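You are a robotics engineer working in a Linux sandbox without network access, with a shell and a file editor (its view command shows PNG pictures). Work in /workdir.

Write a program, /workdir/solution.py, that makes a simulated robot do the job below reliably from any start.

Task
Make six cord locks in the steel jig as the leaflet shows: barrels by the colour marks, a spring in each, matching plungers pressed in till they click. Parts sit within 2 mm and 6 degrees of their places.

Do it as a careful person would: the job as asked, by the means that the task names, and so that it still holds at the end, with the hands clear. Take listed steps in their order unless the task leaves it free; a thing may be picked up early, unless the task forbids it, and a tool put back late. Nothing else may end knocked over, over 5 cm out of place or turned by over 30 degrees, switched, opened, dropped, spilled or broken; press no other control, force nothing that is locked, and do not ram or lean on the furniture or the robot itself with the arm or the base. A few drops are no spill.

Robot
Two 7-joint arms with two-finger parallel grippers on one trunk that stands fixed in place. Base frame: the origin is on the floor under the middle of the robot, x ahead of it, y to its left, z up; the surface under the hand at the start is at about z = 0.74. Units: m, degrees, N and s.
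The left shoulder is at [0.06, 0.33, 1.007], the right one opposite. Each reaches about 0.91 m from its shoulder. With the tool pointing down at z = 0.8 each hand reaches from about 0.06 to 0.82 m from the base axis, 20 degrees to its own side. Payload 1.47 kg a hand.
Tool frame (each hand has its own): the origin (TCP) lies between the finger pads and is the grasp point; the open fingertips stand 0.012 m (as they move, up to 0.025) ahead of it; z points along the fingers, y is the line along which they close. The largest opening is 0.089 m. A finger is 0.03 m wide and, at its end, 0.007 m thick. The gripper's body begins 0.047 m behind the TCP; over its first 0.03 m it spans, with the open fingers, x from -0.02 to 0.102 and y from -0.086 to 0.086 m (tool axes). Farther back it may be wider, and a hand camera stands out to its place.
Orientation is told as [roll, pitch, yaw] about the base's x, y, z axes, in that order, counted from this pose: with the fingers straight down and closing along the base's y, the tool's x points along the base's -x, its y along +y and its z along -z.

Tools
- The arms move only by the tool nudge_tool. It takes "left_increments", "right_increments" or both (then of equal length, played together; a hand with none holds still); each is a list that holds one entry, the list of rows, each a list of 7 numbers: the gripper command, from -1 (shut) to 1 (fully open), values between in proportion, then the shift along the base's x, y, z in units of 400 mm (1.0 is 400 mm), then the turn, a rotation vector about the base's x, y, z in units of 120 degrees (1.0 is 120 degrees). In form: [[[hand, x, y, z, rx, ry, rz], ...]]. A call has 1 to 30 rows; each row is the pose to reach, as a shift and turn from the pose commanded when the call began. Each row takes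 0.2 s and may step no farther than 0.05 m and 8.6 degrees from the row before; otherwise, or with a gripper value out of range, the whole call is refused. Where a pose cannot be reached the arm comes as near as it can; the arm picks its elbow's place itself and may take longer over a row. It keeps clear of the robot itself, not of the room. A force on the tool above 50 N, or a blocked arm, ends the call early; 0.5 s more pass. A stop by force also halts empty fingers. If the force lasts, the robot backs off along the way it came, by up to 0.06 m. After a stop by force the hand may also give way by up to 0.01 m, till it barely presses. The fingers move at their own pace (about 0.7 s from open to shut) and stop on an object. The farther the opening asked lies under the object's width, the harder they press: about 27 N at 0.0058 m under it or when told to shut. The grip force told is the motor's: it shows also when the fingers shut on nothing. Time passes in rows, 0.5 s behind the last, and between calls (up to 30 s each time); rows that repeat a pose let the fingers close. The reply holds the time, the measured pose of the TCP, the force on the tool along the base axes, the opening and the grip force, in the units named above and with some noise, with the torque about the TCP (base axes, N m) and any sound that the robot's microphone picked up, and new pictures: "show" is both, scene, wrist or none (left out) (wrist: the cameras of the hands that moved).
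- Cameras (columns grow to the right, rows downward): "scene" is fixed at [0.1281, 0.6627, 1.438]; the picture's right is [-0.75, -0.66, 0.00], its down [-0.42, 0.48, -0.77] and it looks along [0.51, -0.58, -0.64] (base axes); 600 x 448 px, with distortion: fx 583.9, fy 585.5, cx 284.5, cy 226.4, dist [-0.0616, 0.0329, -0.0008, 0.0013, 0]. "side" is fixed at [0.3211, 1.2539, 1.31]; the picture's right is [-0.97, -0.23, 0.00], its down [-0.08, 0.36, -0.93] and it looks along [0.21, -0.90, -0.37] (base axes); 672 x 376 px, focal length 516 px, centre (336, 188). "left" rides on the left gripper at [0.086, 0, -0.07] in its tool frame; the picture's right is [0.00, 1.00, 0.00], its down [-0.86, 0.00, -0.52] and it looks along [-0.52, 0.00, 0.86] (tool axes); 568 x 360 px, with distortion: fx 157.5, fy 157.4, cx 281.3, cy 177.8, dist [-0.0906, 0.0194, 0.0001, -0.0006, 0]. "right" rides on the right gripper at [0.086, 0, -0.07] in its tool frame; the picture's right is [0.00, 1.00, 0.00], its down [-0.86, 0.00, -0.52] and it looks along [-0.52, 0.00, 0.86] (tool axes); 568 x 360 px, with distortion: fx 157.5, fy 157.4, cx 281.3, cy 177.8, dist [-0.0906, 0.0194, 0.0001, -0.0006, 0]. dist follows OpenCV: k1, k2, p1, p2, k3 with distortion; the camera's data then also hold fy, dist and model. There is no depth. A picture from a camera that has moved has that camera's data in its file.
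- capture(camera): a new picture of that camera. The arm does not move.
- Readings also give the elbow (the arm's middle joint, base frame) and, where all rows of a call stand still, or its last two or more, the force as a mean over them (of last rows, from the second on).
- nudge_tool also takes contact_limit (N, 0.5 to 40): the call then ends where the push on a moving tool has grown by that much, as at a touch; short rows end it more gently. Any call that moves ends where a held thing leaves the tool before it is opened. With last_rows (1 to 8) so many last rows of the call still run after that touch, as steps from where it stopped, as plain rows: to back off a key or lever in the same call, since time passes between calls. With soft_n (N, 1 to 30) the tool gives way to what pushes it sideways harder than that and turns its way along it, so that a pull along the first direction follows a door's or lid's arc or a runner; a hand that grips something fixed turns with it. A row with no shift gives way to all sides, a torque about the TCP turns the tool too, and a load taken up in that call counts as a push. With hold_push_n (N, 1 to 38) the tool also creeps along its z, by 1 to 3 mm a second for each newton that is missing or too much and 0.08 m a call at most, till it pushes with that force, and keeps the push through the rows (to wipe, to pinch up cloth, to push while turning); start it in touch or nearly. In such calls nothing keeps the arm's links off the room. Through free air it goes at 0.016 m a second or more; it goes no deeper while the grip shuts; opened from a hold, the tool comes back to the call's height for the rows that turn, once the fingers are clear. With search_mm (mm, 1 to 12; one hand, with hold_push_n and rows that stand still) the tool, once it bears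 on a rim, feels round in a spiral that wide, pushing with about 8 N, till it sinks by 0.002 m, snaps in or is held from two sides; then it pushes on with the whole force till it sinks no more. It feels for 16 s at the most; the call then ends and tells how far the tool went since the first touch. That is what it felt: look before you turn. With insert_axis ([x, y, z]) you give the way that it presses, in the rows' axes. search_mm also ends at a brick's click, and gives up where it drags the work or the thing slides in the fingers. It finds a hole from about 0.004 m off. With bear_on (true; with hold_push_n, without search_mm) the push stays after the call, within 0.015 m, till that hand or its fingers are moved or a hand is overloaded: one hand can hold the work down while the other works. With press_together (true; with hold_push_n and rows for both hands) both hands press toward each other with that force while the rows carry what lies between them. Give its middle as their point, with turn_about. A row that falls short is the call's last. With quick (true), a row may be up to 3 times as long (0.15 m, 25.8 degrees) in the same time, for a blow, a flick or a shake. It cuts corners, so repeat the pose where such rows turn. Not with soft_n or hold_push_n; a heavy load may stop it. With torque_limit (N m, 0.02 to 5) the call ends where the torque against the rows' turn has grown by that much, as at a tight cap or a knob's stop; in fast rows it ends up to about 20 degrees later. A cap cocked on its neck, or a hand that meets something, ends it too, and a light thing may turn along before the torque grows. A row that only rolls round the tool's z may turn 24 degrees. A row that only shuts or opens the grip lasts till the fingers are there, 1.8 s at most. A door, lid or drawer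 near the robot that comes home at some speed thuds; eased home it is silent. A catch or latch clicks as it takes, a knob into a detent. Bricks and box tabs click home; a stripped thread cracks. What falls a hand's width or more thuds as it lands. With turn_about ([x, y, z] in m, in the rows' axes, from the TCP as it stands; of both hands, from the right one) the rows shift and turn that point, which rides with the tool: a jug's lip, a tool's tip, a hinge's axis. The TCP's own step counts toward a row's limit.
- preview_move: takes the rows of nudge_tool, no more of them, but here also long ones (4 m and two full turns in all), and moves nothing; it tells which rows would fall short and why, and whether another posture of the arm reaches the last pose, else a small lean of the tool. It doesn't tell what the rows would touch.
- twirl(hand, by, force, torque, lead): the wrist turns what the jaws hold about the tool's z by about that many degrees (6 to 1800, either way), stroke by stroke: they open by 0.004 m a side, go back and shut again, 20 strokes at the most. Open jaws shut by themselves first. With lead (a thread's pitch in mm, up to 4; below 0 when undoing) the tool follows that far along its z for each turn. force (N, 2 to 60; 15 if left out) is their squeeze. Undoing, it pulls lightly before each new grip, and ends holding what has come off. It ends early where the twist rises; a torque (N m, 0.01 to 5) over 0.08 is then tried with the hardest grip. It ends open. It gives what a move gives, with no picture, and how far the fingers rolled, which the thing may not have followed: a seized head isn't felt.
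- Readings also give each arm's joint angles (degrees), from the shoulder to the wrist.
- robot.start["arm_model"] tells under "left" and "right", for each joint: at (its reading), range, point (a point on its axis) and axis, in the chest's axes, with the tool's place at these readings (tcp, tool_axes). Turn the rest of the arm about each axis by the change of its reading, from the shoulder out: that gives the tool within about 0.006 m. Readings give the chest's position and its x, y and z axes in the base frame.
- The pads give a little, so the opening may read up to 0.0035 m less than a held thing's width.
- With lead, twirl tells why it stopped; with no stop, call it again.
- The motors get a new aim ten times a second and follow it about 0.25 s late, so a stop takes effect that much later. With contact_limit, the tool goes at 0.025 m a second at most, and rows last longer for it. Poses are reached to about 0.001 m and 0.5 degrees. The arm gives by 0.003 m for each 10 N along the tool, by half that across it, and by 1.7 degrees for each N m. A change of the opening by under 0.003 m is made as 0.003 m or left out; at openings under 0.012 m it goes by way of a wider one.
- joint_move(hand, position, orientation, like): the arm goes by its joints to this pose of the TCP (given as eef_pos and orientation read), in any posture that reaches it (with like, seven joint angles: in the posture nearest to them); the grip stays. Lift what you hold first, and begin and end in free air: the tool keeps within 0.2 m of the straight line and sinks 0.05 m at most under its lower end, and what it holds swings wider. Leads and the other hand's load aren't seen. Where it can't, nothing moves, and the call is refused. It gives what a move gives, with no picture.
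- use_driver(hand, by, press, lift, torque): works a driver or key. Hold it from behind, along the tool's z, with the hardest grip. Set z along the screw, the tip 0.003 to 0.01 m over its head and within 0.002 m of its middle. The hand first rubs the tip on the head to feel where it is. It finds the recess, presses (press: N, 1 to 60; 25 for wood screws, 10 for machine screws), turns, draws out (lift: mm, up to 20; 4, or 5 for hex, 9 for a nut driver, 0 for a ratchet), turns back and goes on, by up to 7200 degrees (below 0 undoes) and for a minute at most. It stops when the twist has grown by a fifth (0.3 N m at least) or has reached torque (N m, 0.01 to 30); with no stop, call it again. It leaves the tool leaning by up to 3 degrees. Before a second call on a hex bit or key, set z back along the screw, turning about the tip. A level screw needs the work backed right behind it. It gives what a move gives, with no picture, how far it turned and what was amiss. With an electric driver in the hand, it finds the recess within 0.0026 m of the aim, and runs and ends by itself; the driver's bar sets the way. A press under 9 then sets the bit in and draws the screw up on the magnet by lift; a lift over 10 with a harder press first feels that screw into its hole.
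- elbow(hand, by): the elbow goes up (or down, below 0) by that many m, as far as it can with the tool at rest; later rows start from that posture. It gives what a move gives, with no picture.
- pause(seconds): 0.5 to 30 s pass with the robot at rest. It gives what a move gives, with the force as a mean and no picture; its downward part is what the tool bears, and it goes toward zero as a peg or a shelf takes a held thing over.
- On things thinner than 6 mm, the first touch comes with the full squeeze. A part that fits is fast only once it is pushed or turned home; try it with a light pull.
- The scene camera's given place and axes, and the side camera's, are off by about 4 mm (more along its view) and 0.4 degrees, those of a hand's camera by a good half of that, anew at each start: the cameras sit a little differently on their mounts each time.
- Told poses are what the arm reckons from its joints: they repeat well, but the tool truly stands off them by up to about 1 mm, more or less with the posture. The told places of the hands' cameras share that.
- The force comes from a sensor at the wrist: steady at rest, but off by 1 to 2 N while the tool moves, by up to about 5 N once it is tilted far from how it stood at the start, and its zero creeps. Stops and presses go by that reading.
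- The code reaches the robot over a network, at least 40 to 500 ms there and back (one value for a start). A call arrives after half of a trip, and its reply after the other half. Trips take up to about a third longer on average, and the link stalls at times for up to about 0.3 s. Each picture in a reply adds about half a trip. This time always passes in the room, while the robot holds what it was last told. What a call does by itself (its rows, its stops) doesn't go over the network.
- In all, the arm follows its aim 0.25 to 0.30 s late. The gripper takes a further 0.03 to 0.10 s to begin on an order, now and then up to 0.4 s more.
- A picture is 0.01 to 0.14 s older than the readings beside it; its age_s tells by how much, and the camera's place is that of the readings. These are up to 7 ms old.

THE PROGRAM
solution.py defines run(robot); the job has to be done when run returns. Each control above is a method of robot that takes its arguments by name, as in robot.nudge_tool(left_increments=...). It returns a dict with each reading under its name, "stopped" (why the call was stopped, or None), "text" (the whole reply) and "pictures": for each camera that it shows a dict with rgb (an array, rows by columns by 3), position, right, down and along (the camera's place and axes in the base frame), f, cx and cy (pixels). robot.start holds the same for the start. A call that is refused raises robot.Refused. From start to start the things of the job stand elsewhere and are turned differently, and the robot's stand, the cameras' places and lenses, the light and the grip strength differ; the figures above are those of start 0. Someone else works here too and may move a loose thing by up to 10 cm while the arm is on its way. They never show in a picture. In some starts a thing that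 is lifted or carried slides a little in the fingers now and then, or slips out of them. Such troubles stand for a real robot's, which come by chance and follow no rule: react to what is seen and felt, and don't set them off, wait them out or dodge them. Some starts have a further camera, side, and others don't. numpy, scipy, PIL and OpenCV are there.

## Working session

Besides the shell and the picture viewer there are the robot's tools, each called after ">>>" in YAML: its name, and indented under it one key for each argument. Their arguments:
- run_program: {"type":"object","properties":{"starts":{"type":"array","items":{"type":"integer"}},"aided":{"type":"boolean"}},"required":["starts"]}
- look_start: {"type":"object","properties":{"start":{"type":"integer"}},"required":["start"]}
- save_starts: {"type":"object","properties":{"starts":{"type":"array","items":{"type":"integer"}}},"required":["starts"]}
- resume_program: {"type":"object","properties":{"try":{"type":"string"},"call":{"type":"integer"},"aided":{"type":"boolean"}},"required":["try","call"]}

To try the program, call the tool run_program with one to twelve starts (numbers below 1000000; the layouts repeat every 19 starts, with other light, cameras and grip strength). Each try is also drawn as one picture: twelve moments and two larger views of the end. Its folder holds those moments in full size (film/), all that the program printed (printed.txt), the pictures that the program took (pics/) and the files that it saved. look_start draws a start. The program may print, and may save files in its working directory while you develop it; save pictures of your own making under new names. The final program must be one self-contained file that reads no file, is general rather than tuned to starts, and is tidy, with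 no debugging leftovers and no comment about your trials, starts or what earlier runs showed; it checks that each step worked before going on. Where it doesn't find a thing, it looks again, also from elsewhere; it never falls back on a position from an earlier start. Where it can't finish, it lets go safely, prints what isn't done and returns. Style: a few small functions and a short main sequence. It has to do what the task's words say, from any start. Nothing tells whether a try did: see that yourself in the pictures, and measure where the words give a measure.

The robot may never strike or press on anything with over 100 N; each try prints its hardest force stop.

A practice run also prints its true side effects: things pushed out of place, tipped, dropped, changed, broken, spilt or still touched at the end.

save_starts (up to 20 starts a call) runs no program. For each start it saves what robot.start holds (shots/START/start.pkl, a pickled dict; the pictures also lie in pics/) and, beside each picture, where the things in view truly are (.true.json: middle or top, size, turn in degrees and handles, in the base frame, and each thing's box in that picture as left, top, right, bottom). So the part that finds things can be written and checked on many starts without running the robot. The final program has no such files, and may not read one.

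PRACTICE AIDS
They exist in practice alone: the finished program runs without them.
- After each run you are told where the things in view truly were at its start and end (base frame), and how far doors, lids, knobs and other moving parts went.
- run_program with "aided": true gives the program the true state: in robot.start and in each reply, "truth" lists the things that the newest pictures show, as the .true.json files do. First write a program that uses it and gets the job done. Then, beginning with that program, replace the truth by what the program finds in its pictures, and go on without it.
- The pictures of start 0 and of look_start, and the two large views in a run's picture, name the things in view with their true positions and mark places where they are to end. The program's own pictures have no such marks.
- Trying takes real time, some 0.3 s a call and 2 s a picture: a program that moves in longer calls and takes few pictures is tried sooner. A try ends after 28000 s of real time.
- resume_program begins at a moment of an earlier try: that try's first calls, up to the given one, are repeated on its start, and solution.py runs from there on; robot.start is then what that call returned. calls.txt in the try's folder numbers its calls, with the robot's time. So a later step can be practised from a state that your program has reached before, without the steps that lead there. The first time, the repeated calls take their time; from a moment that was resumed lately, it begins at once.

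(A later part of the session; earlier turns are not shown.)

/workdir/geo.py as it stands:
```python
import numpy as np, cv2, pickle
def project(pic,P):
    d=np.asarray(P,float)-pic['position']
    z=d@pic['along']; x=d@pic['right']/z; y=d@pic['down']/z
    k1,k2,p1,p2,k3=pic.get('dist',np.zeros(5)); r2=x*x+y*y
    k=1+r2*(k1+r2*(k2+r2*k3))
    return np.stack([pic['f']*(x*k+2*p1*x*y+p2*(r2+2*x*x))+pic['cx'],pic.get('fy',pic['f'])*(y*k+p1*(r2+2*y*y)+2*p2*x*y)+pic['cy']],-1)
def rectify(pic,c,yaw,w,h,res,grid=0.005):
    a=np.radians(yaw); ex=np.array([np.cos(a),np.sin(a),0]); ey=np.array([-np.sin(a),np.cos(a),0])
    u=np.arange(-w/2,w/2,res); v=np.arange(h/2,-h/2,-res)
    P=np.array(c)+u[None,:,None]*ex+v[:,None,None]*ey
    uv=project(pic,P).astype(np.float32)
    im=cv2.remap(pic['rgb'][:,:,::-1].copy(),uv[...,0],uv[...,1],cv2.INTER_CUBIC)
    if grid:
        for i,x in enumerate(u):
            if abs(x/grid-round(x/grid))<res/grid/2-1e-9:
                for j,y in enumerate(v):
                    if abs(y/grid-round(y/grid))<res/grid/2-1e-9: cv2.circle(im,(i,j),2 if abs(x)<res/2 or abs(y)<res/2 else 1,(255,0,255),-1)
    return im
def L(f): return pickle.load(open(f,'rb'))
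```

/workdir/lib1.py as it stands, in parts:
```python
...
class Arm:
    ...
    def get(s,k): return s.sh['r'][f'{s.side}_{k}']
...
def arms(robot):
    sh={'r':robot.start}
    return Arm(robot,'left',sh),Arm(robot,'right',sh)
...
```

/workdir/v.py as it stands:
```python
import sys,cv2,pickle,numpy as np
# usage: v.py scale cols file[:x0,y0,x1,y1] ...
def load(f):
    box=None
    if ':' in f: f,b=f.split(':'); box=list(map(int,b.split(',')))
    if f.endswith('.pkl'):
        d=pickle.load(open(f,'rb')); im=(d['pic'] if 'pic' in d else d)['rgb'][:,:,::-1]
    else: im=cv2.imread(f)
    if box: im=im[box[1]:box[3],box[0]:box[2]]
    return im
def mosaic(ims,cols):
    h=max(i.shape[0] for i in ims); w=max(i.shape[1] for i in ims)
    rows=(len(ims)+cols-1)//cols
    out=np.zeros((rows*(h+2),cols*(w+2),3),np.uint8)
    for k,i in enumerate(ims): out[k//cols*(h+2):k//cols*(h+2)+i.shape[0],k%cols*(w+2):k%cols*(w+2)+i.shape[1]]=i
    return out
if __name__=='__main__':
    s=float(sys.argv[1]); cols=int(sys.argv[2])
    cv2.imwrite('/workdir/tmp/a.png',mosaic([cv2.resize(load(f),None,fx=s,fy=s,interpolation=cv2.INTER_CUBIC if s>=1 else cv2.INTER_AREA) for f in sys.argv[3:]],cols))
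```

>>> run_program:
  starts: [4,10,12,17]
  aided: true

```text
start 4: the program ran to its end; ended at 91 s after 72 calls; force stops 0; side effects: none; picture: runs/006_start4/film.png
truly, at the start (base frame, m): steel lock jig middle [0.641, 0.059, 0.75], turned -19.0 degrees; red flat barrel middle [0.441, 0.272, 0.755], turned 161.0 degrees; large lock spring middle [0.428, -0.013, 0.749], turned 12.0 degrees; blue flat barrel middle [0.682, 0.463, 0.755], turned -102.0 degrees; large lock spring middle [0.506, -0.094, 0.749], turned 143.0 degrees; yellow flat barrel middle [0.682, 0.397, 0.755], turned 143.0 degrees; large lock spring middle [0.517, -0.13, 0.749], turned -56.0 degrees; blue flat barrel middle [0.608, 0.22, 0.755], turned 122.0 degrees; large lock spring middle [0.618, -0.17, 0.756], turned 60.0 degrees; yellow flat barrel middle [0.735, 0.437, 0.755], turned 22.0 degrees; large lock spring middle [0.658, -0.287, 0.749], turned 163.0 degrees; red flat barrel middle [0.742, 0.334, 0.755], turned -164.0 degrees; large lock spring middle [0.519, -0.241, 0.749], turned -100.0 degrees; red flat plunger middle [0.787, -0.169, 0.748], turned 89.0 degrees; blue flat plunger middle [0.672, -0.097, 0.761], turned -90.0 degrees; yellow flat plunger middle [0.875, -0.277, 0.748], turned -129.0 degrees
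truly, at the end (base frame, m): steel lock jig middle [0.641, 0.059, 0.75], turned -19.0 degrees; red flat barrel middle [0.441, 0.272, 0.755], turned 161.0 degrees; large lock spring middle [0.428, -0.013, 0.749], turned 12.0 degrees; blue flat barrel middle [0.682, 0.463, 0.755], turned -102.0 degrees; large lock spring middle [0.506, -0.094, 0.749], turned 143.0 degrees; yellow flat barrel middle [0.682, 0.397, 0.755], turned 143.0 degrees; large lock spring middle [0.517, -0.13, 0.749], turned -56.0 degrees; blue flat barrel middle [0.608, 0.22, 0.755], turned 122.0 degrees; large lock spring middle [0.618, -0.17, 0.756], turned 60.0 degrees; yellow flat barrel middle [0.735, 0.437, 0.755], turned 22.0 degrees; large lock spring middle [0.658, -0.287, 0.749], turned 163.0 degrees; red flat barrel middle [0.742, 0.334, 0.755], turned -164.0 degrees; large lock spring middle [0.519, -0.241, 0.749], turned -100.0 degrees; red flat plunger middle [0.787, -0.169, 0.748], turned 89.0 degrees; blue flat plunger middle [0.672, -0.097, 0.761], turned -90.0 degrees; yellow flat plunger middle [0.875, -0.277, 0.748], turned -129.0 degrees

start 10: the program ran to its end; ended at 86 s after 72 calls; force stops 0; side effects: none; picture: runs/006_start10/film.png
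truly, at the start (base frame, m): steel lock jig middle [0.665, 0.196, 0.75], turned -6.0 degrees; red flat barrel middle [0.506, 0.284, 0.755], turned 179.0 degrees; large lock spring middle [0.668, 0.125, 0.749], turned 135.0 degrees; blue flat barrel middle [0.661, 0.542, 0.755], turned 75.0 degrees; large lock spring middle [0.509, 0.117, 0.749], turned 55.0 degrees; yellow flat barrel middle [0.625, 0.417, 0.755], turned 178.0 degrees; large lock spring middle [0.618, -0.04, 0.756], turned 10.0 degrees; blue flat barrel middle [0.802, 0.384, 0.755], turned -62.0 degrees; large lock spring middle [0.618, -0.071, 0.756], turned 60.0 degrees; yellow flat barrel middle [0.705, 0.352, 0.755], turned -76.0 degrees; large lock spring middle [0.469, -0.016, 0.749], turned 170.0 degrees; red flat barrel middle [0.535, 0.33, 0.755], turned 36.0 degrees; large lock spring middle [0.543, -0.12, 0.749], turned 55.0 degrees; red flat plunger middle [0.852, 0.039, 0.748], turned -123.0 degrees; blue flat plunger middle [0.662, 0.091, 0.748], turned -5.0 degrees; yellow flat plunger middle [0.799, -0.125, 0.748], turned -114.0 degrees
truly, at the end (base frame, m): steel lock jig middle [0.665, 0.196, 0.75], turned -6.0 degrees; red flat barrel middle [0.506, 0.284, 0.755], turned 179.0 degrees; large lock spring middle [0.668, 0.125, 0.749], turned 135.0 degrees; blue flat barrel middle [0.661, 0.542, 0.755], turned 75.0 degrees; large lock spring middle [0.509, 0.117, 0.749], turned 55.0 degrees; yellow flat barrel middle [0.625, 0.417, 0.755], turned 178.0 degrees; large lock spring middle [0.618, -0.04, 0.756], turned 10.0 degrees; blue flat barrel middle [0.802, 0.384, 0.755], turned -62.0 degrees; large lock spring middle [0.618, -0.071, 0.756], turned 60.0 degrees; yellow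 flat barrel middle [0.705, 0.352, 0.755], turned -76.0 degrees; large lock spring middle [0.469, -0.016, 0.749], turned 170.0 degrees; red flat barrel middle [0.535, 0.33, 0.755], turned 36.0 degrees; large lock spring middle [0.543, -0.12, 0.749], turned 55.0 degrees; red flat plunger middle [0.852, 0.039, 0.748], turned -123.0 degrees; blue flat plunger middle [0.662, 0.091, 0.748], turned -5.0 degrees; yellow flat plunger middle [0.799, -0.125, 0.748], turned -114.0 degrees

start 12: the program ran to its end; ended at 125 s after 76 calls; force stops 0; side effects: none; picture: runs/006_start12/film.png
truly, at the start (base frame, m): steel lock jig middle [0.568, 0.248, 0.75], turned 67.0 degrees; red flat barrel middle [0.465, 0.433, 0.755], turned 174.0 degrees; large lock spring middle [0.407, 0.096, 0.749], turned -143.0 degrees; blue flat barrel middle [0.656, 0.419, 0.755], turned 84.0 degrees; large lock spring middle [0.461, 0.075, 0.749], turned -90.0 degrees; yellow flat barrel middle [0.397, 0.455, 0.755], turned 16.0 degrees; large lock spring middle [0.518, -0.039, 0.756], turned 10.0 degrees; blue flat barrel middle [0.713, 0.371, 0.755], turned 170.0 degrees; large lock spring middle [0.518, -0.07, 0.756], turned 60.0 degrees; yellow flat barrel middle [0.699, 0.537, 0.755], turned 153.0 degrees; large lock spring middle [0.518, -0.101, 0.756], turned 110.0 degrees; red flat barrel middle [0.712, 0.441, 0.755], turned -11.0 degrees; large lock spring middle [0.474, -0.102, 0.745], turned 105.0 degrees; red flat plunger middle [0.757, -0.067, 0.748], turned 13.0 degrees; blue flat plunger middle [0.572, 0.003, 0.761], turned -90.0 degrees; yellow flat plunger middle [0.715, -0.045, 0.748], turned -83.0 degrees
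truly, at the end (base frame, m): steel lock jig middle [0.568, 0.248, 0.75], turned 67.0 degrees; red flat barrel middle [0.465, 0.433, 0.755], turned 174.0 degrees; large lock spring middle [0.407, 0.096, 0.749], turned -143.0 degrees; blue flat barrel middle [0.656, 0.419, 0.755], turned 84.0 degrees; large lock spring middle [0.461, 0.075, 0.749], turned -90.0 degrees; yellow flat barrel middle [0.397, 0.455, 0.755], turned 16.0 degrees; large lock spring middle [0.518, -0.039, 0.756], turned 10.0 degrees; blue flat barrel middle [0.713, 0.371, 0.755], turned 170.0 degrees; large lock spring middle [0.518, -0.07, 0.756], turned 60.0 degrees; yellow flat barrel middle [0.699, 0.537, 0.755], turned 153.0 degrees; red flat barrel middle [0.712, 0.441, 0.755], turned -11.0 degrees; red flat plunger middle [0.757, -0.067, 0.748], turned 13.0 degrees; blue flat plunger middle [0.572, 0.003, 0.761], turned -90.0 degrees; yellow flat plunger middle [0.715, -0.045, 0.748], turned -83.0 degrees; blue flat plunger middle [0.673, -0.1, 0.748], turned 65.0 degrees; yellow flat plunger middle [0.572, -0.055, 0.761], turned -90.0 degrees

start 17: the program ran to its end; ended at 92 s after 76 calls; force stops 0; side effects: none; picture: runs/006_start17/film.png
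truly, at the start (base frame, m): steel lock jig middle [0.624, 0.048, 0.75], turned 34.0 degrees; red flat barrel middle [0.527, 0.21, 0.755], turned 93.0 degrees; large lock spring middle [0.453, -0.019, 0.749], turned -149.0 degrees; blue flat barrel middle [0.685, 0.408, 0.755], turned -80.0 degrees; large lock spring middle [0.605, -0.077, 0.749], turned 156.0 degrees; yellow flat barrel middle [0.622, 0.413, 0.755], turned 47.0 degrees; large lock spring middle [0.568, -0.189, 0.756], turned 10.0 degrees; blue flat barrel middle [0.741, 0.229, 0.755], turned 120.0 degrees; large lock spring middle [0.45, -0.082, 0.749], turned 165.0 degrees; yellow flat barrel middle [0.684, 0.234, 0.755], turned 93.0 degrees; large lock spring middle [0.568, -0.251, 0.756], turned 110.0 degrees; red flat barrel middle [0.572, 0.363, 0.755], turned 20.0 degrees; large lock spring middle [0.541, -0.319, 0.745], turned 174.0 degrees; red flat plunger middle [0.707, -0.23, 0.748], turned 9.0 degrees; blue flat plunger middle [0.622, -0.147, 0.761], turned -90.0 degrees; yellow flat plunger middle [0.662, -0.351, 0.748], turned -147.0 degrees
truly, at the end (base frame, m): steel lock jig middle [0.624, 0.048, 0.75], turned 34.0 degrees; red flat barrel middle [0.527, 0.21, 0.755], turned 93.0 degrees; large lock spring middle [0.453, -0.019, 0.749], turned -149.0 degrees; blue flat barrel middle [0.685, 0.408, 0.755], turned -80.0 degrees; large lock spring middle [0.605, -0.077, 0.749], turned 156.0 degrees; yellow flat barrel middle [0.622, 0.413, 0.755], turned 47.0 degrees; large lock spring middle [0.568, -0.189, 0.756], turned 10.0 degrees; blue flat barrel middle [0.741, 0.229, 0.755], turned 120.0 degrees; large lock spring middle [0.45, -0.082, 0.749], turned 165.0 degrees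; yellow flat barrel middle [0.684, 0.234, 0.755], turned 93.0 degrees; large lock spring middle [0.568, -0.251, 0.756], turned 110.0 degrees; red flat barrel middle [0.572, 0.363, 0.755], turned 20.0 degrees; large lock spring middle [0.541, -0.319, 0.745], turned 174.0 degrees; red flat plunger middle [0.707, -0.23, 0.748], turned 9.0 degrees; blue flat plunger middle [0.622, -0.147, 0.761], turned -90.0 degrees; yellow flat plunger middle [0.662, -0.351, 0.748], turned -147.0 degrees
```

```bash
cd /workdir; cat runs/006*/printed.txt; cat > tmp/mp.py <<'E'
import sys; sys.path.insert(0,'/workdir')
from geo import *
from v import mosaic
out=[]
for s in (4,10,12,17):
    acc=None
    xs=np.arange(1.06,0.2,-0.002); ys=np.arange(0.85,-0.65,-0.002)
    P=np.stack(np.meshgrid(xs,ys,[0.74],indexing='ij'),-1)[:,:,0]
    best=np.full(P.shape[:2],1e9); im=np.zeros(P.shape,np.uint8)
    for side in ('left','right'):
        for k in range(4):
            pic=L(f'runs/006_start{s}/sv_{side}{k}.pkl')['pic']
            uv=project(pic,P).astype(np.float32)
            w=cv2.remap(pic['rgb'][:,:,::-1].copy(),uv[...,0],uv[...,1],cv2.INTER_LINEAR)
            d=np.linalg.norm(P-pic['position']-[0.06,0,0],axis=-1)+10*((uv[...,1]>198)|(uv[...,1]<0))
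            m=d<best; im[m]=w[m]; best[m]=d[m]
    for x in np.arange(0.3,1.01,0.1):
        for y in np.arange(-0.6,0.81,0.1): cv2.circle(im,(int((0.85-y)/0.002),int((1.06-x)/0.002)),1,(255,0,255),-1)
    out.append(im)
cv2.imwrite('tmp/a.png',mosaic(out,2))
E
python3 tmp/mp.py
```

```text
(no output)
```

View /workdir/tmp/a.png

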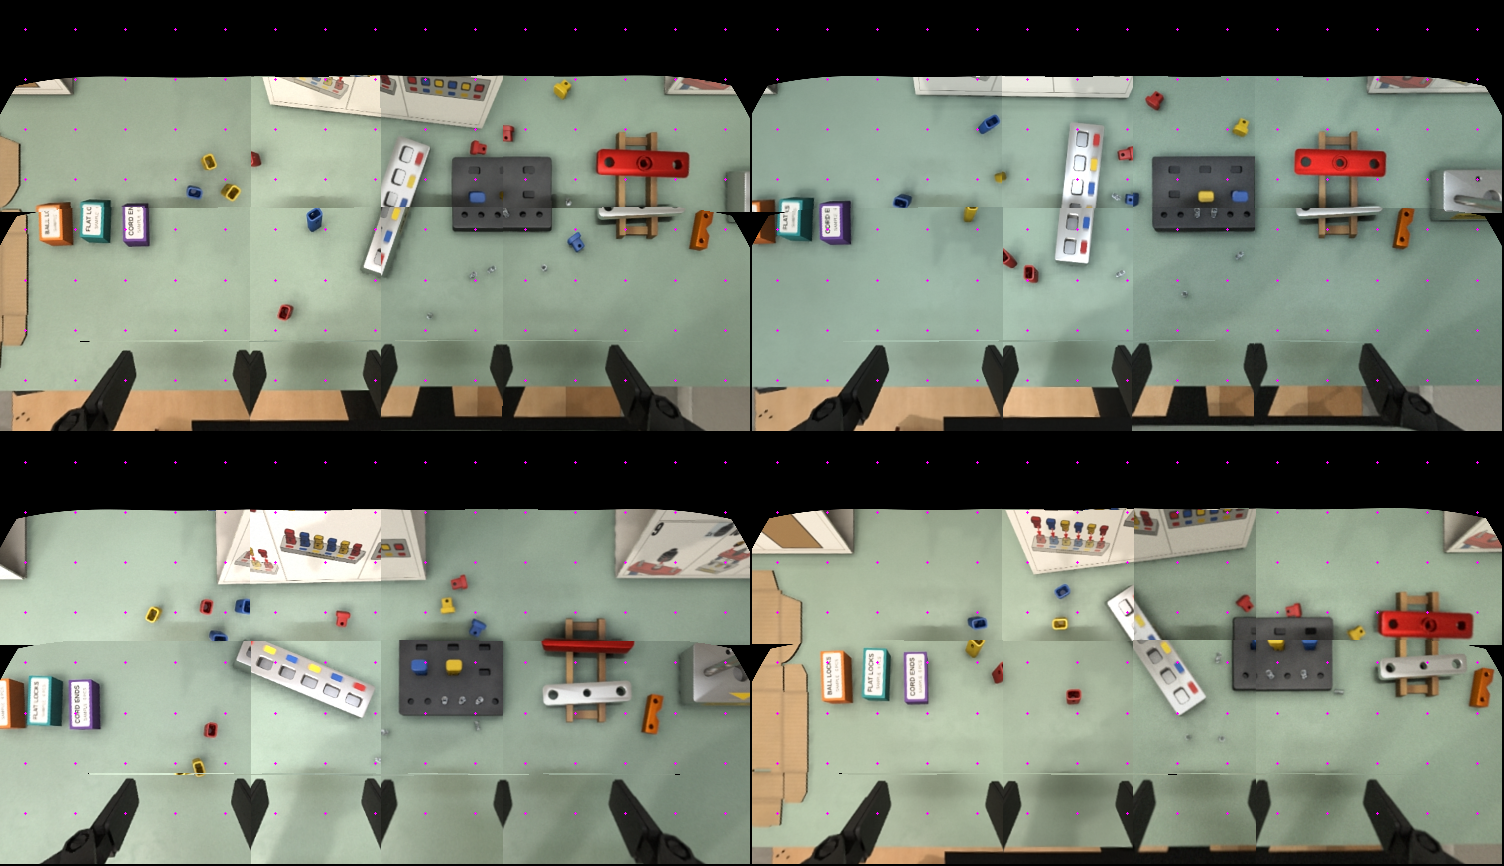

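```bash
cd /workdir/runs; python3 - <<'E'
import sys; sys.path.insert(0,'/workdir')
from geo import *
from v import mosaic
ims=[]
for s in (4,10,12,17):
    T=L(f'006_start{s}/truth.pkl')
    S=[t for t in T if 'spring' in t['name']]
    row=[]
    for t in S[:6]:
        best=None
        for side in ('left','right'):
            for k in range(4):
                pic=L(f'006_start{s}/sv_{side}{k}.pkl')['pic']; d=np.linalg.norm(pic['position']-t['centre'])
                if best is None or d<best[0]: best=(d,pic)
        u,v=project(best[1],t['centre']).astype(int)
        row.append(cv2.resize(best[1]['rgb'][v-14:v+14,u-14:u+14,::-1],None,fx=5,fy=5,interpolation=cv2.INTER_NEAREST))
    while len(row)<6: row.append(row[0]*0)
    for k in range(4):
        pic=L(f'006_start{s}/spr{k}.pkl')['pic']
        u,v=project(pic,S[k]['centre']).astype(int)
        row.append(cv2.resize(pic['rgb'][v-14:v+14,u-14:u+14,::-1],None,fx=5,fy=5,interpolation=cv2.INTER_NEAREST))
    ims+=row
a=mosaic(ims,10)
pic=L('003_start18/open.pkl')['pic']; pic2=L('003_start18/w26.pkl')['pic']
pic=L('006_start10/sv_right3.pkl')['pic']
b=cv2.resize(pic['rgb'][190:320,140:424,::-1],None,fx=5,fy=5,interpolation=cv2.INTER_CUBIC)
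b=np.clip((b/255.)**0.6*255,0,255).astype(np.uint8)
cv2.imwrite('/workdir/tmp/a.png',np.vstack([a,b]))
E
```

```text
(no output)
```

View /workdir/tmp/a.png

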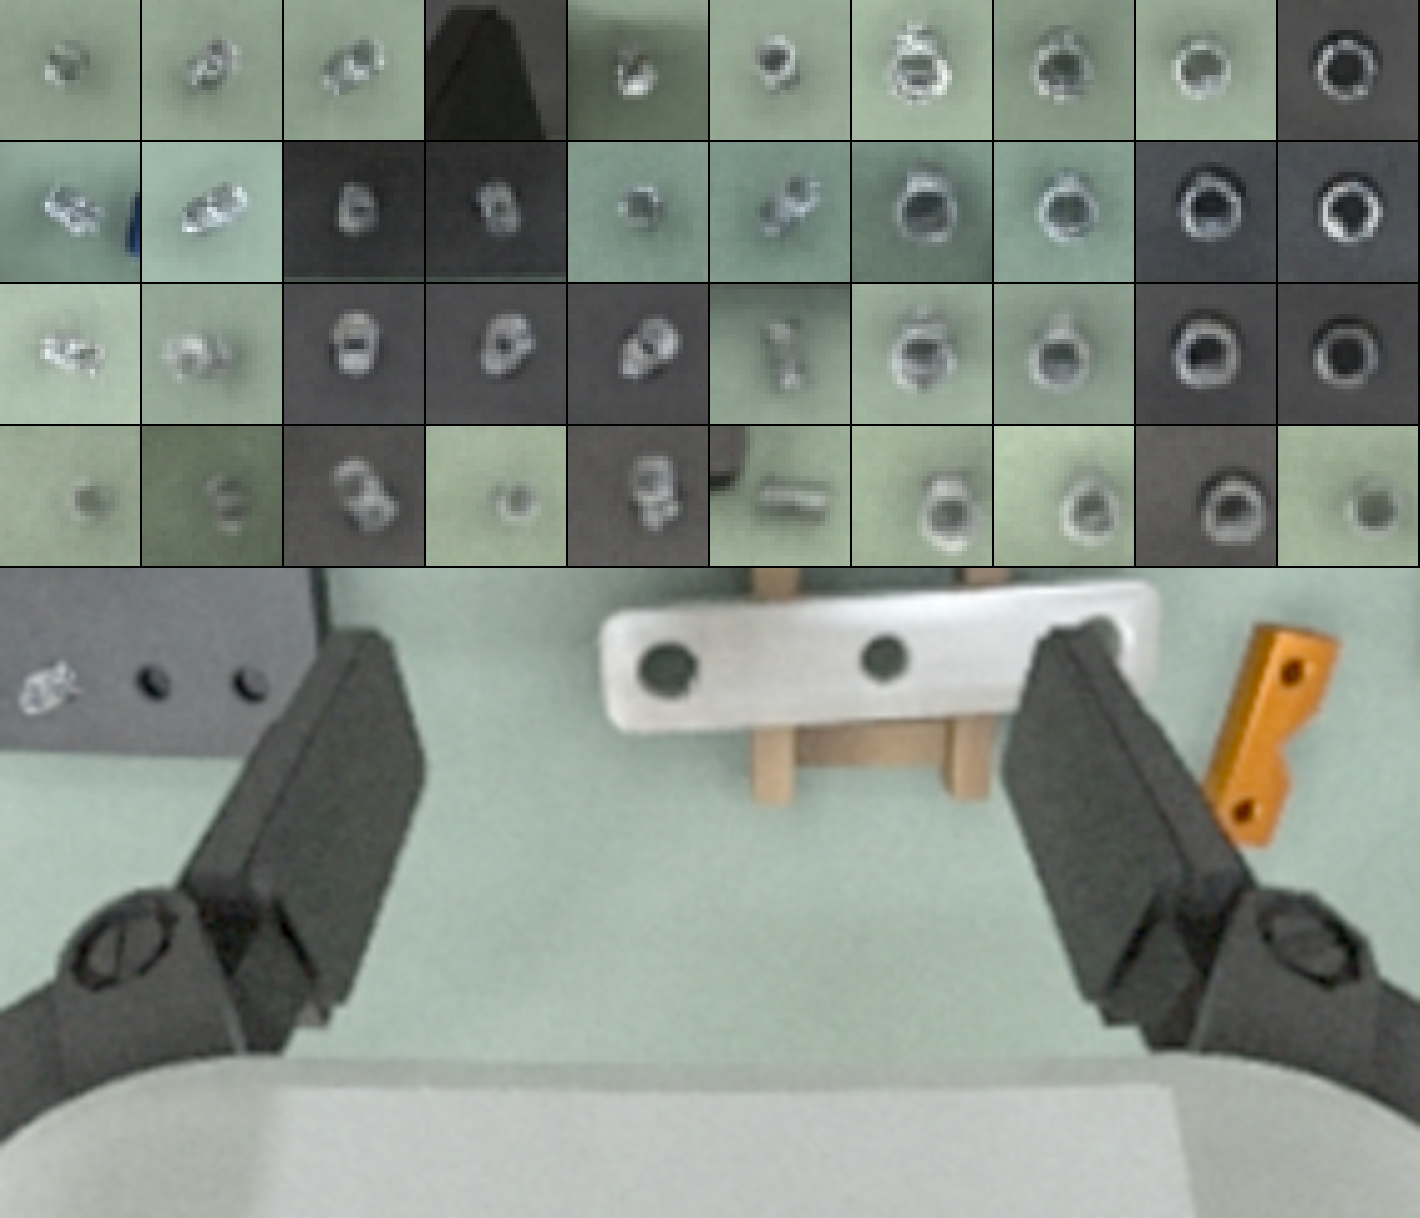

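```bash
cd /workdir; python3 - <<'E'
from geo import *
import glob
np.set_printoptions(precision=2,suppress=True)
print('table / body colours')
for i in range(0,19):
    s=L(f'shots/{i}/start.pkl'); o=[]
    for c in ('left','right'):
        pic=s['pictures'][c]; rgb=pic['rgb'].astype(float)
        P=np.stack(np.meshgrid(np.linspace(0.33,0.7,20),np.linspace(-0.3,0.5,30),[0.74]),-1).reshape(-1,3)
        uv=project(pic,P).astype(int); uv=uv[(uv[:,0]>0)&(uv[:,0]<568)&(uv[:,1]>0)&(uv[:,1]<200)]
        t=np.median(rgb[uv[:,1],uv[:,0]],0); b=np.median(rgb[320:350,250:310].reshape(-1,3),0)
        o+=[t.astype(int),t/t[1],b/b[1]]
    print(i,*o,pic['cx'],pic['cy'],pic['dist'][0])
E
python3 - <<'E'
import sys; sys.path.insert(0,'/workdir')
from geo import *
import glob,os
os.chdir('/workdir')
S=700; im=np.full((S,2*S,3),255,np.uint8)
for f in glob.glob('runs/006*/*.pkl')+glob.glob('runs/00[23]*/*.pkl'):
    if 'truth' in f: continue
    rgb=cv2.GaussianBlur(L(f)['pic']['rgb'],(0,0),0.7).astype(float)
    top=rgb[:195].reshape(-1,3); g=top[(top[:,1]>top[:,0]*1.02)&(top[:,1]>top[:,2]*1.02)&(top[:,1]>70)]
    t=np.median(g,0); gain=np.array([0.87,1,0.87])*t[1]/t
    px=rgb[:290].reshape(-1,3)*gain
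    px=px[np.random.rand(len(px))<0.15]
    l=np.log(px+4); a=l[:,0]-l[:,1]; b=l[:,2]-l[:,1]
    for k,(sc) in enumerate((150,1200)):
        u=(S/2+a*sc).astype(int); v=(S/2-b*sc-(100 if k==0 else 0)).astype(int); m=(u>0)&(u<S)&(v>0)&(v<S)
        im[v[m],u[m]+k*S]=np.clip(px[m][:,::-1],0,255)
for k,(sc,st) in enumerate(((150,0.5),(1200,0.1))):
    for j in range(-6,7):
        u=int(S/2+j*st*sc); v=int(S/2-j*st*sc-(100 if k==0 else 0))
        if 0<u<S: cv2.line(im,(u+k*S,0),(u+k*S,S),(255,0,255) if j==0 else (200,200,200),1)
        cv2.line(im,(k*S,v),(k*S+S,v),(255,0,255) if j==0 else (200,200,200),1)
cv2.imwrite('tmp/a.png',im)
E
```

```text
table / body colours
0 [126 135 110] [0.93 1.   0.81] [1.1  1.   0.87] [140 149 120] [0.94 1.   0.81] [1.09 1.   0.85] 281.3 177.8 -0.0906
1 [168 182 155] [0.92 1.   0.85] [1.07 1.   0.89] [176 192 166] [0.92 1.   0.86] [1.06 1.   0.89] 281.3 177.8 -0.0906
2 [182 203 189] [0.9  1.   0.93] [1.03 1.   0.98] [160 182 173] [0.88 1.   0.95] [1.01 1.   1.  ] 281.3 177.8 -0.0906
3 [152 170 152] [0.89 1.   0.89] [1.04 1.   0.94] [163 178 156] [0.92 1.   0.88] [1.05 1.   0.92] 281.3 177.8 -0.0906
4 [162 176 154] [0.92 1.   0.88] [1.06 1.   0.91] [146 164 144] [0.89 1.   0.88] [1.03 1.   0.93] 281.3 177.8 -0.0906
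5 [160 181 163] [0.88 1.   0.9 ] [0.99 1.   0.91] [155 177 160] [0.88 1.   0.9 ] [0.99 1.   0.92] 281.3 177.8 -0.0906
6 [144 152 132] [0.95 1.   0.87] [1.12 1.   0.9 ] [126 136 117] [0.93 1.   0.86] [1.08 1.   0.9 ] 281.3 177.8 -0.0906
7 [185 205 184] [0.9 1.  0.9] [1.05 1.   0.91] [148 157 132] [0.94 1.   0.84] [1.08 1.   0.85] 281.3 177.8 -0.0906
8 [163 183 165] [0.89 1.   0.9 ] [1.   1.   0.89] [153 174 156] [0.88 1.   0.9 ] [1.01 1.   0.9 ] 281.3 177.8 -0.0906
9 [170 184 157] [0.92 1.   0.85] [1.08 1.   0.84] [177 193 167] [0.92 1.   0.87] [1.06 1.   0.88] 281.3 177.8 -0.0906
10 [149 172 157] [0.87 1.   0.91] [1.01 1.   0.96] [145 168 153] [0.86 1.   0.91] [1.01 1.   0.95] 281.3 177.8 -0.0906
11 [155 180 164] [0.86 1.   0.91] [0.98 1.   0.97] [160 174 152] [0.92 1.   0.87] [1.05 1.   0.94] 281.3 177.8 -0.0906
12 [168 184 166] [0.92 1.   0.9 ] [1.04 1.   0.94] [137 151 135] [0.91 1.   0.89] [1.05 1.   0.94] 281.3 177.8 -0.0906
13 [173 192 172] [0.9 1.  0.9] [1.04 1.   0.9 ] [183 201 179] [0.91 1.   0.89] [1.04 1.   0.91] 281.3 177.8 -0.0906
14 [156 171 145] [0.91 1.   0.85] [1.04 1.   0.91] [144 150 125] [0.96 1.   0.83] [1.09 1.   0.87] 281.3 177.8 -0.0906
15 [178 186 164] [0.96 1.   0.88] [1.13 1.   0.91] [168 183 162] [0.92 1.   0.89] [1.03 1.   0.92] 281.3 177.8 -0.0906
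16 [182 198 164] [0.92 1.   0.83] [1.06 1.   0.89] [153 172 148] [0.89 1.   0.86] [1.03 1.   0.92] 281.3 177.8 -0.0906
17 [174 188 164] [0.93 1.   0.87] [1.07 1.   0.93] [174 193 167] [0.9  1.   0.87] [1.05 1.   0.9 ] 281.3 177.8 -0.0906
18 [135 164 152] [0.82 1.   0.93] [0.94 1.   0.98] [146 169 155] [0.86 1.   0.92] [1.   1.   0.98] 281.3 177.8 -0.0906
```

View /workdir/tmp/a.png

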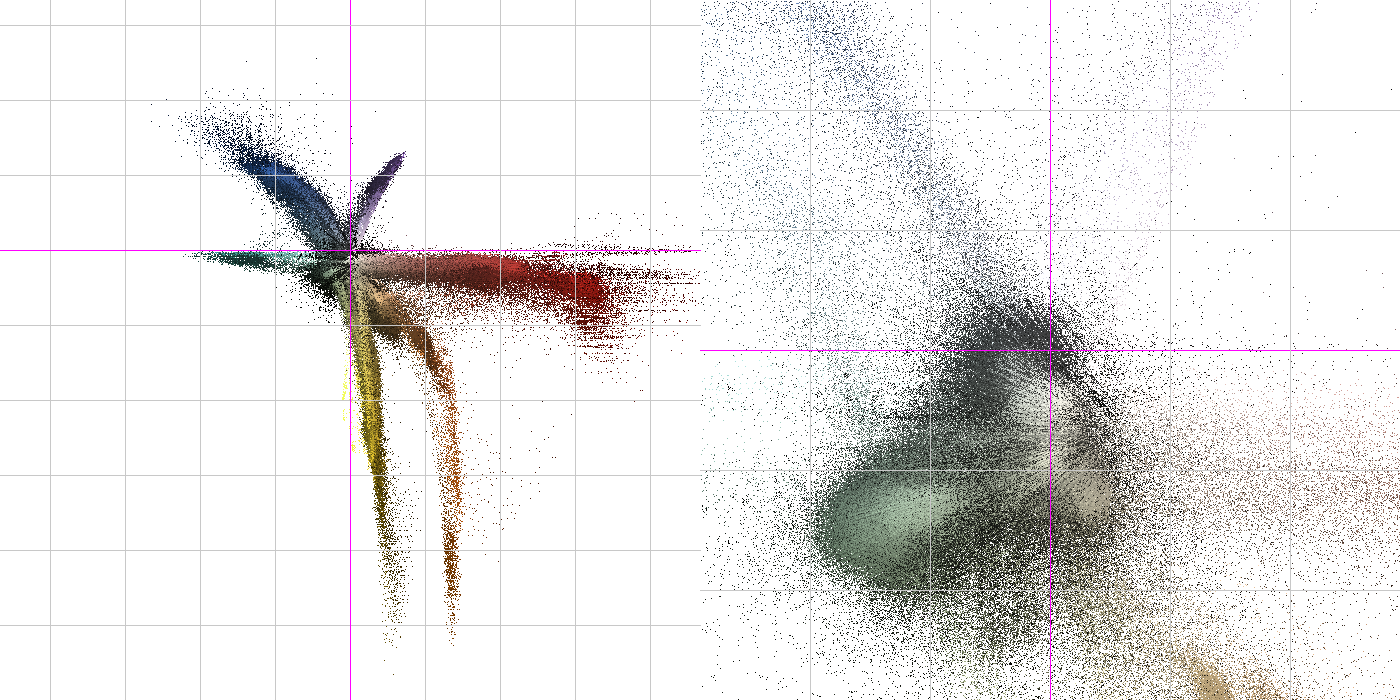

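```bash
mkdir -p /workdir/src; cd /workdir; cat > src/a_shapes.py <<'E'
"""Make six flat cord locks in the steel jig: barrels, then springs, then plungers.

The hand cameras find everything by fitting outlines of known shapes. A part
that lies on its side, or that no single grip can bring to its place, is first
set down on a clear spot between the arms. Lengths are in m, angles in degrees.
"""
from dataclasses import dataclass
from itertools import permutations, product

import cv2
import numpy as np
from scipy.ndimage import binary_fill_holes
from scipy.spatial.transform import Rotation

MM = 0.001
UP = np.array([0.0, 0.0, 1.0])
TABLE = 0.74
BOARD_TOP, SLOT_FLOOR = TABLE + 14 * MM, TABLE + 7 * MM
JIG_TOP, POCKET_FLOOR = TABLE + 20 * MM, TABLE + 10 * MM
BARREL_TOP = POCKET_FLOOR + 30 * MM
OTHER, GREEN, RED, YELLOW, BLUE, DARK, PALE = range(7)
COLOURS = {RED: "red", YELLOW: "yellow", BLUE: "blue"}


# ---------------------------------------------------------------- poses and shapes

def turn(axis, degrees):
    c, s = np.cos(np.radians(degrees)), np.sin(np.radians(degrees))
    return np.roll([[1, 0, 0], [0, c, -s], [0, s, c]], "xyz".index(axis), (0, 1))


def frame(axes=np.eye(3), origin=(0, 0, 0)):
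    pose = np.eye(4)
    pose[:3, :3], pose[:3, 3] = axes, origin
    return pose


def apply(pose, points):
    return np.asarray(points) @ pose[:3, :3].T + pose[:3, 3]


def shifted(pose, shift):
    return frame(pose[:3, :3], pose[:3, 3] + shift)


def bearing(vector):
    return np.degrees(np.arctan2(vector[1], vector[0]))


def apart(a, b):
    """Distance between two points as seen from above."""
    return np.hypot(a[0] - b[0], a[1] - b[1])


def box(xs, ys, zs):
    return np.array(list(product(xs, ys, zs)), float) * MM


def prism(length, width, heights, radius, centre=(0, 0)):
    """Corner points of an upright prism with rounded edges; sizes in mm."""
    arc = np.radians([0, 22.5, 45, 67.5, 90])
    corner = np.c_[length / 2 + radius * (np.cos(arc) - 1), width / 2 + radius * (np.sin(arc) - 1)]
    ring = np.vstack([corner * sign for sign in product((1, -1), repeat=2)]) + centre
    return np.vstack([np.c_[ring, np.full(len(ring), z)] for z in heights]) * MM


def cord_holes(half_width, height):
    disc = prism(6, 6, [0], 3)[:, [0, 2, 1]]
    return [(disc + (0, side * half_width * MM, height * MM), np.array([0, side, 0])) for side in (1, -1)]


@dataclass(eq=False)
class Kind:
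    name: str
    size: np.ndarray
    solids: list     # convex pieces about the middle: x is the long way, z is up
    openings: list   # dark patches, each with its outward direction
    rests: list      # the ways it can lie on a level surface, upright first
    grip: tuple      # the heights between which its sides can be pinched
    lean: float      # set down leaning by this much, it still rights itself

    @property
    def points(self):
        return np.vstack(self.solids)


BARREL = Kind("barrel", np.array([26, 18, 30]) * MM, [prism(26, 18, (-15, 15), 5)],
              [(prism(19, 11, [15], 2), UP)] + cord_holes(9, 6),
              [np.eye(3), turn("x", 90), turn("y", 90), turn("x", 180)], (0, 15 * MM), 8)
PLUNGER = Kind("plunger", np.array([26, 18, 28]) * MM,
               [prism(26, 18, (5, 14), 5), prism(18, 10, (-14, 5), 2)], cord_holes(5, -8),
               [np.eye(3), turn("x", 79), turn("y", 79), turn("x", 180)], (5 * MM, 14 * MM), 0)
SPRING = Kind("spring", np.array([10, 10, 18]) * MM, [prism(10, 10, (-9, 9), 5)], [],
              [np.eye(3), turn("x", 90)], (-3 * MM, 9 * MM), 12)
JIG = prism(276, 62, (-20, 0), 4)
POCKETS = np.array([(44 * i - 110, 6, 0) for i in range(6)]) * MM
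MARKS = [prism(23, 11.5, [0], 3, (44 * i - 110, -20)) for i in range(6)]
BOARD = prism(200, 146, (-14, 0), 6)
CAMERA = np.array([86, 0, -70]) * MM


@dataclass(eq=False)
class Part:
    kind: Kind
    colour: int
    pose: np.ndarray

    @property
    def place(self):
        return self.pose[:3, 3]

    @property
    def upright(self):
        return self.pose[2, 2] > 0.96

    @property
    def model(self):
        return [(solid, self.colour) for solid in self.kind.solids]

    @property
    def solids(self):
        return [apply(self.pose, solid) for solid in self.kind.solids]


def resting(kind, axes, place, floor):
    """The pose of a part that is turned so and touches a level floor."""
    return frame(axes, (place[0], place[1], floor - (kind.points @ axes[2]).min()))


def reach_of_tips(width):
    """How far the fingertips stand ahead of the TCP: they swing on 55 mm links."""
    return (np.sqrt(55 ** 2 - (width / MM / 2 - 8.9) ** 2) - 30.5) * MM


def gripper(width):
    """Boxes round the fingers, their links and the body, in the tool's frame."""
    gap, tip = width / MM / 2, reach_of_tips(width) / MM
    pieces = []
    for side in (1, -1):
        pieces += [box((-15, 15), (side * gap, side * (gap + 7)), (tip - 15, tip)),
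                   box((-15, 15), (side * gap, side * (gap + 11)), (tip - 40, tip - 15)),
                   np.vstack([box((-19, 19), (side * gap, side * (gap + 28)), (tip - 60, tip - 42)),
                              box((-19, 19), (side * 10, side * (gap + 46)), (tip - 78, -60))])]
    return pieces
E
cat > src/b_view.py <<'E'


# ---------------------------------------------------------------- pictures

def chroma(rgb):
    """Red and blue against green, as logarithms that don't change with brightness."""
    level = np.log(rgb + 4)
    return level[..., 0] - level[..., 1], level[..., 2] - level[..., 1]


def balanced(rgb):
    """Take out cast and exposure: roughly by the white gripper, then by the green table."""
    rgb = rgb.astype(np.float32)
    rough = rgb[:200] / np.median(rgb[320:350, 250:310], (0, 1)) * 150
    red, blue = chroma(rough)
    table = rgb[:200][(abs(red + 0.15) < 0.08) & (abs(blue + 0.04) < 0.12) & (rgb[:200, :, 1] > 50)]
    seen = np.median(table, 0) if len(table) > 2000 else np.median(rgb[320:350, 250:310], (0, 1)) * (0.86, 1, 0.96)
    return (rgb * np.array([139, 160, 139]) / seen).astype(np.float32)


def labelled(rgb):
    red, blue = chroma(cv2.GaussianBlur(rgb, (0, 0), 0.6))
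    hue, strength = np.degrees(np.arctan2(blue + 0.05, red)), np.hypot(red, blue + 0.05)
    red, blue = chroma(cv2.GaussianBlur(rgb, (0, 0), 1.0))
    green, level = -(red + blue) / 2, cv2.GaussianBlur(rgb[..., 1], (0, 0), 0.6)
    return np.select([(strength > 0.35) & (abs(hue + 5) < 25),
                      (strength > 0.45) & (abs(hue + 86) < 10),
                      (strength > 0.30) & (abs(hue - 133) < 25),
                      (green > 0.085) & (green < 0.26) & (abs(red - blue) < 0.17) & (level > 45),
                      (strength < 0.3) & (level < 95), strength < 0.2],
                     [RED, YELLOW, BLUE, GREEN, DARK, PALE], OTHER).astype(np.uint8)


def disc(radius):
    return cv2.getStructuringElement(cv2.MORPH_ELLIPSE, (2 * int(round(radius)) + 1,) * 2)


def grown(mask, radius):
    return cv2.dilate(mask.astype(np.uint8), disc(radius)) > 0


def fill(canvas, corners, value=1):
    hull = cv2.convexHull(np.int32(np.clip(corners, -4000, 4000) * 16))
    cv2.fillConvexPoly(canvas, hull, value, cv2.LINE_8, 4)
    return canvas


def sample(image, pixels, how=cv2.INTER_LINEAR):
    flat = np.float32(pixels).reshape(-1, pixels.shape[-2], 2)
    values = cv2.remap(image, flat[..., 0], flat[..., 1], how)
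    return values.reshape(pixels.shape[:-1] + image.shape[2:])


class View:
    """A hand camera's picture, with each pixel's colour class and the camera's pose."""

    def __init__(self, picture, tool, width, mount):
        axes = np.column_stack([picture["right"], picture["down"], picture["along"]])
        self.tool, self.pose = tool, frame(axes, picture["position"]) @ mount
        self.focal = np.array([picture["f"], picture.get("fy", picture["f"])])
        self.centre = np.array([picture["cx"], picture["cy"]])
        self.dist = np.asarray(picture.get("dist", np.zeros(5)), float)
        self.rgb = balanced(picture["rgb"])
        self.label = labelled(self.rgb)
        hand = self.covered([apply(tool, piece) for piece in gripper(width)])
        hand[285:] = True
        self.open = (~grown(hand, 1)).astype(np.uint8)

    @property
    def eye(self):
        return self.pose[:3, 3]

    def project(self, points):
        x, y, z = np.moveaxis((points - self.eye) @ self.pose[:3, :3], -1, 0)
        x, y = x / np.maximum(z, 0.005), y / np.maximum(z, 0.005)
        k1, k2, p1, p2, k3 = self.dist
        r2 = np.minimum(x * x + y * y, 9)
        radial = 1 + r2 * (k1 + r2 * (k2 + r2 * k3))
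        return np.stack([x * radial + 2 * p1 * x * y + p2 * (r2 + 2 * x * x),
                         y * radial + 2 * p2 * x * y + p1 * (r2 + 2 * y * y)], -1) * self.focal + self.centre

    def ground(self, pixel, height):
        """The point at this height that the pixel shows."""
        plain = cv2.undistortPoints(np.float64([[(pixel - self.centre) / self.focal]]), np.eye(3), self.dist)
        ray = self.pose[:3, :3] @ np.append(plain[0, 0], 1)
        return self.eye + ray * (height - self.eye[2]) / min(ray[2], -0.01)

    def covered(self, solids):
        mask = np.zeros(self.label.shape, np.uint8)
        for solid in solids:
            fill(mask, self.project(solid))
        return mask > 0

    def read(self, points):
        """The colour class at each point, and whether the picture shows the point."""
        pixels = self.project(points)
        return sample(self.label, pixels, cv2.INTER_NEAREST), sample(self.open, pixels, cv2.INTER_NEAREST) > 0

    def slant(self, point):
        """How far from straight down the camera looks at the point."""
        return np.degrees(np.arctan2(apart(point, self.eye), self.eye[2] - point[2]))

    def scale(self, point):
        return self.focal[0] / ((point - self.eye) @ self.pose[:3, 2])


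# ---------------------------------------------------------------- fitting outlines

def rim(view, solid, pose):
    """Points along a convex piece's outline, and the outward direction at each in the picture."""
    pixels = view.project(apply(pose, solid))
    order = cv2.convexHull(np.float32(pixels), returnPoints=False).ravel()
    order = np.append(order, order[0])
    sides = np.diff(pixels[order], axis=0)
    lengths = np.hypot(*sides.T) + 1e-9
    ends = np.append(0, np.cumsum(lengths))
    steps = np.linspace(0, ends[-1], int(np.clip(ends[-1] / 1.5, 8, 300)), endpoint=False)
    points = np.column_stack([np.interp(steps, ends, solid[order, k]) for k in range(3)])
    along = (sides / lengths[:, None])[np.searchsorted(ends, steps, "right") - 1]
    return points, along[:, ::-1] * (1, -1)


def edges(view, model, pose, reach):
    """Outline points, their directions and where the picture has each edge, within reach pixels."""
    found, steps = [], np.linspace(-reach, reach, 13)
    for solid, colour in model:
        points, normals = rim(view, solid, pose)
        pixels = view.project(apply(pose, points))
        probes = pixels[:, None] + normals[:, None] * steps[:, None]
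        colours, labels = sample(view.rgb, probes), sample(view.label, probes, cv2.INTER_NEAREST)
        inside, outside = colours[:, :2].mean(1), colours[:, -2:].mean(1)
        contrast = ((inside - outside) ** 2).sum(1) + 1e-6
        share = ((colours - outside[:, None]) * (inside - outside)[:, None]).sum(2) / contrast[:, None]
        offset = (share.clip(0, 1).mean(1) - 0.5) * 13 * (steps[1] - steps[0])
        good = (labels[:, 0] == colour) & (labels[:, -1] != colour) & (contrast > 20 ** 2)
        good &= sample(view.open, probes, cv2.INTER_NEAREST).all(1)
        found.append(np.c_[points, normals, (pixels * normals).sum(1) + offset][good])
    return np.vstack(found)


def moved(pose, change):
    return frame(Rotation.from_rotvec(change[3:], degrees=True).as_matrix() @ pose[:3, :3], pose[:3, 3] + change[:3] * MM)


def refine(views, model, pose, give, reaches=(4, 3, 2.5, 2.5)):
    """Move a model till its outline meets the edges in the views; also count the edge points that agree.

    give says how freely it may shift (mm) and turn about x, y and z.
    """
    change, misses = np.zeros(6), np.zeros(0)
    for reach in reaches:
        seen = [(view, edges(view, model, moved(pose, change), reach)) for view in views]

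        def misfit(trial):
            now = moved(pose, trial)
            return np.concatenate([(view.project(apply(now, e[:, :3])) * e[:, 3:5]).sum(1) - e[:, 5] for view, e in seen])

        start, first = change, misfit(change)
        slope = np.column_stack([(misfit(start + 0.01 * unit) - first) / 0.01 for unit in np.eye(6)])
        misses, prior = first, np.diag(1 / np.square(give))
        for _ in range(4):
            weighted = slope.T / (1 + (5 * misses / reach) ** 2)
            change = start - np.linalg.solve(weighted @ slope + prior, weighted @ first + prior @ start)
            misses = first + slope @ (change - start)
    return moved(pose, change), int((abs(misses) < 0.7).sum())
E
cat > tmp/t1.py <<'E'
import sys; sys.path.insert(0,'/workdir')
exec(open('/workdir/src/a_shapes.py').read()); exec(open('/workdir/src/b_view.py').read())
from geo import L
from v import mosaic
import copy
np.set_printoptions(precision=2,suppress=True,linewidth=170)
def mk(f,mount=np.eye(4)):
    d=L(f); return View(d['pic'],frame(d['R'],d['p']),d.get('w') or d['r']['left_width'],mount)
def draw(v,solids,box,s=4,lab=False):
    im=v.rgb
    if lab: im=np.array([[255,0,255],[0,150,0],[255,0,0],[255,255,0],[0,0,255],[40,40,40],[220,220,220]])[v.label]*(0.5+0.5*v.open[...,None])
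    im=np.clip((np.clip(im[box[1]:box[3],box[0]:box[2],::-1],0,255)/255.)**0.75*255,0,255).astype(np.uint8)
    im=cv2.resize(im,None,fx=s,fy=s,interpolation=cv2.INTER_CUBIC if not lab else cv2.INTER_NEAREST)
    for so in solids:
        uv=(v.project(so)-box[:2]+0.5)*s-0.5
        cv2.polylines(im,[cv2.convexHull(np.int32(np.clip(uv,-5000,5000)*16))],True,(255,0,255),1,cv2.LINE_AA,4)
    return im
def show(ims,c=2): cv2.imwrite('/workdir/tmp/a.png',mosaic(ims,c))
E
cat > tmp/t2.py <<'E'
exec(open('/workdir/tmp/t1.py').read())
# multi-view calibration with the marks, as a reference
from scipy.optimize import least_squares
cols=[RED,BLUE,YELLOW,BLUE,YELLOW,RED]
ims=[]; M={}
for s in (4,10,12,17):
    T=L(f'runs/006_start{s}/truth.pkl'); j=[t for t in T if 'jig' in t['name']][0]
    J=frame(turn('z',j['yaw']),np.array(j['centre'])+[0,0,0.01]); J0=J
    vs=[mk(f'runs/006_start{s}/{n}.pkl') for n in ('jig0','jig1','jig2','sv_left1','sv_left2')]
    told=[v.pose for v in vs]; model=list(zip(MARKS,cols)); x=np.zeros(12)
    for reach in (6,4,3,2.5,2.5):
        for v,t in zip(vs,told): v.pose=t@moved(np.eye(4),x[:6])
        E=[edges(v,model,moved(J,x[6:]),reach) for v in vs]
        def f(x):
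            o=[]
            for v,t,e in zip(vs,told,E):
                v.pose=t@moved(np.eye(4),x[:6]); o.append((v.project(apply(moved(J,x[6:]),e[:,:3]))*e[:,3:5]).sum(1)-e[:,5])
            return np.concatenate(o+[x[8:11]/[0.1,0.1,0.1]])
        r=least_squares(f,x,loss='soft_l1',f_scale=0.4); x=r.x
    print(s,'mount',x[:6],'jig',x[6:],'res mean/sd',r.fun.mean().round(2),r.fun.std().round(2),len(r.fun))
    M[s]=moved(np.eye(4),x[:6])
    if s in(4,17):
        for n in ('jig1','bar0'):
            v=mk(f'runs/006_start{s}/{n}.pkl',M[s]); w=L(f'runs/006_start{s}/{n}.pkl')['w']
            ims.append(draw(v,[apply(v.tool,p) for p in gripper(w)],(140,185,424,305),3))
import pickle; pickle.dump(M,open('tmp/M.pkl','wb'))
v=mk('runs/006_start17/sv_right2.pkl'); ims+=[draw(v,[],(0,0,568,240),1.5),draw(v,[],(0,0,568,240),1.5,True)]
show(ims)
E
python3 tmp/t2.py
```

```text
4 mount [ 0.43 -1.49  5.4   0.45  0.12  0.11] jig [ 0.64  1.58 -0.01  0.   -0.11  0.08] res mean/sd 0.15 0.26 945
10 mount [ 0.96  0.13  2.05 -0.35  0.37  0.07] jig [ 0.07  0.63  0.    0.   -0.01  0.03] res mean/sd 0.12 0.23 955
12 mount [ 0.13  0.87  0.81 -0.03  0.1   0.15] jig [-1.12  0.7  -0.01 -0.    0.01  0.44] res mean/sd 0.14 0.23 1035
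17 mount [-0.73 -1.04  2.84 -0.03  0.07  0.2 ] jig [-0.38  0.74 -0.    0.02  0.03 -0.6 ] res mean/sd 0.16 0.23 920
```

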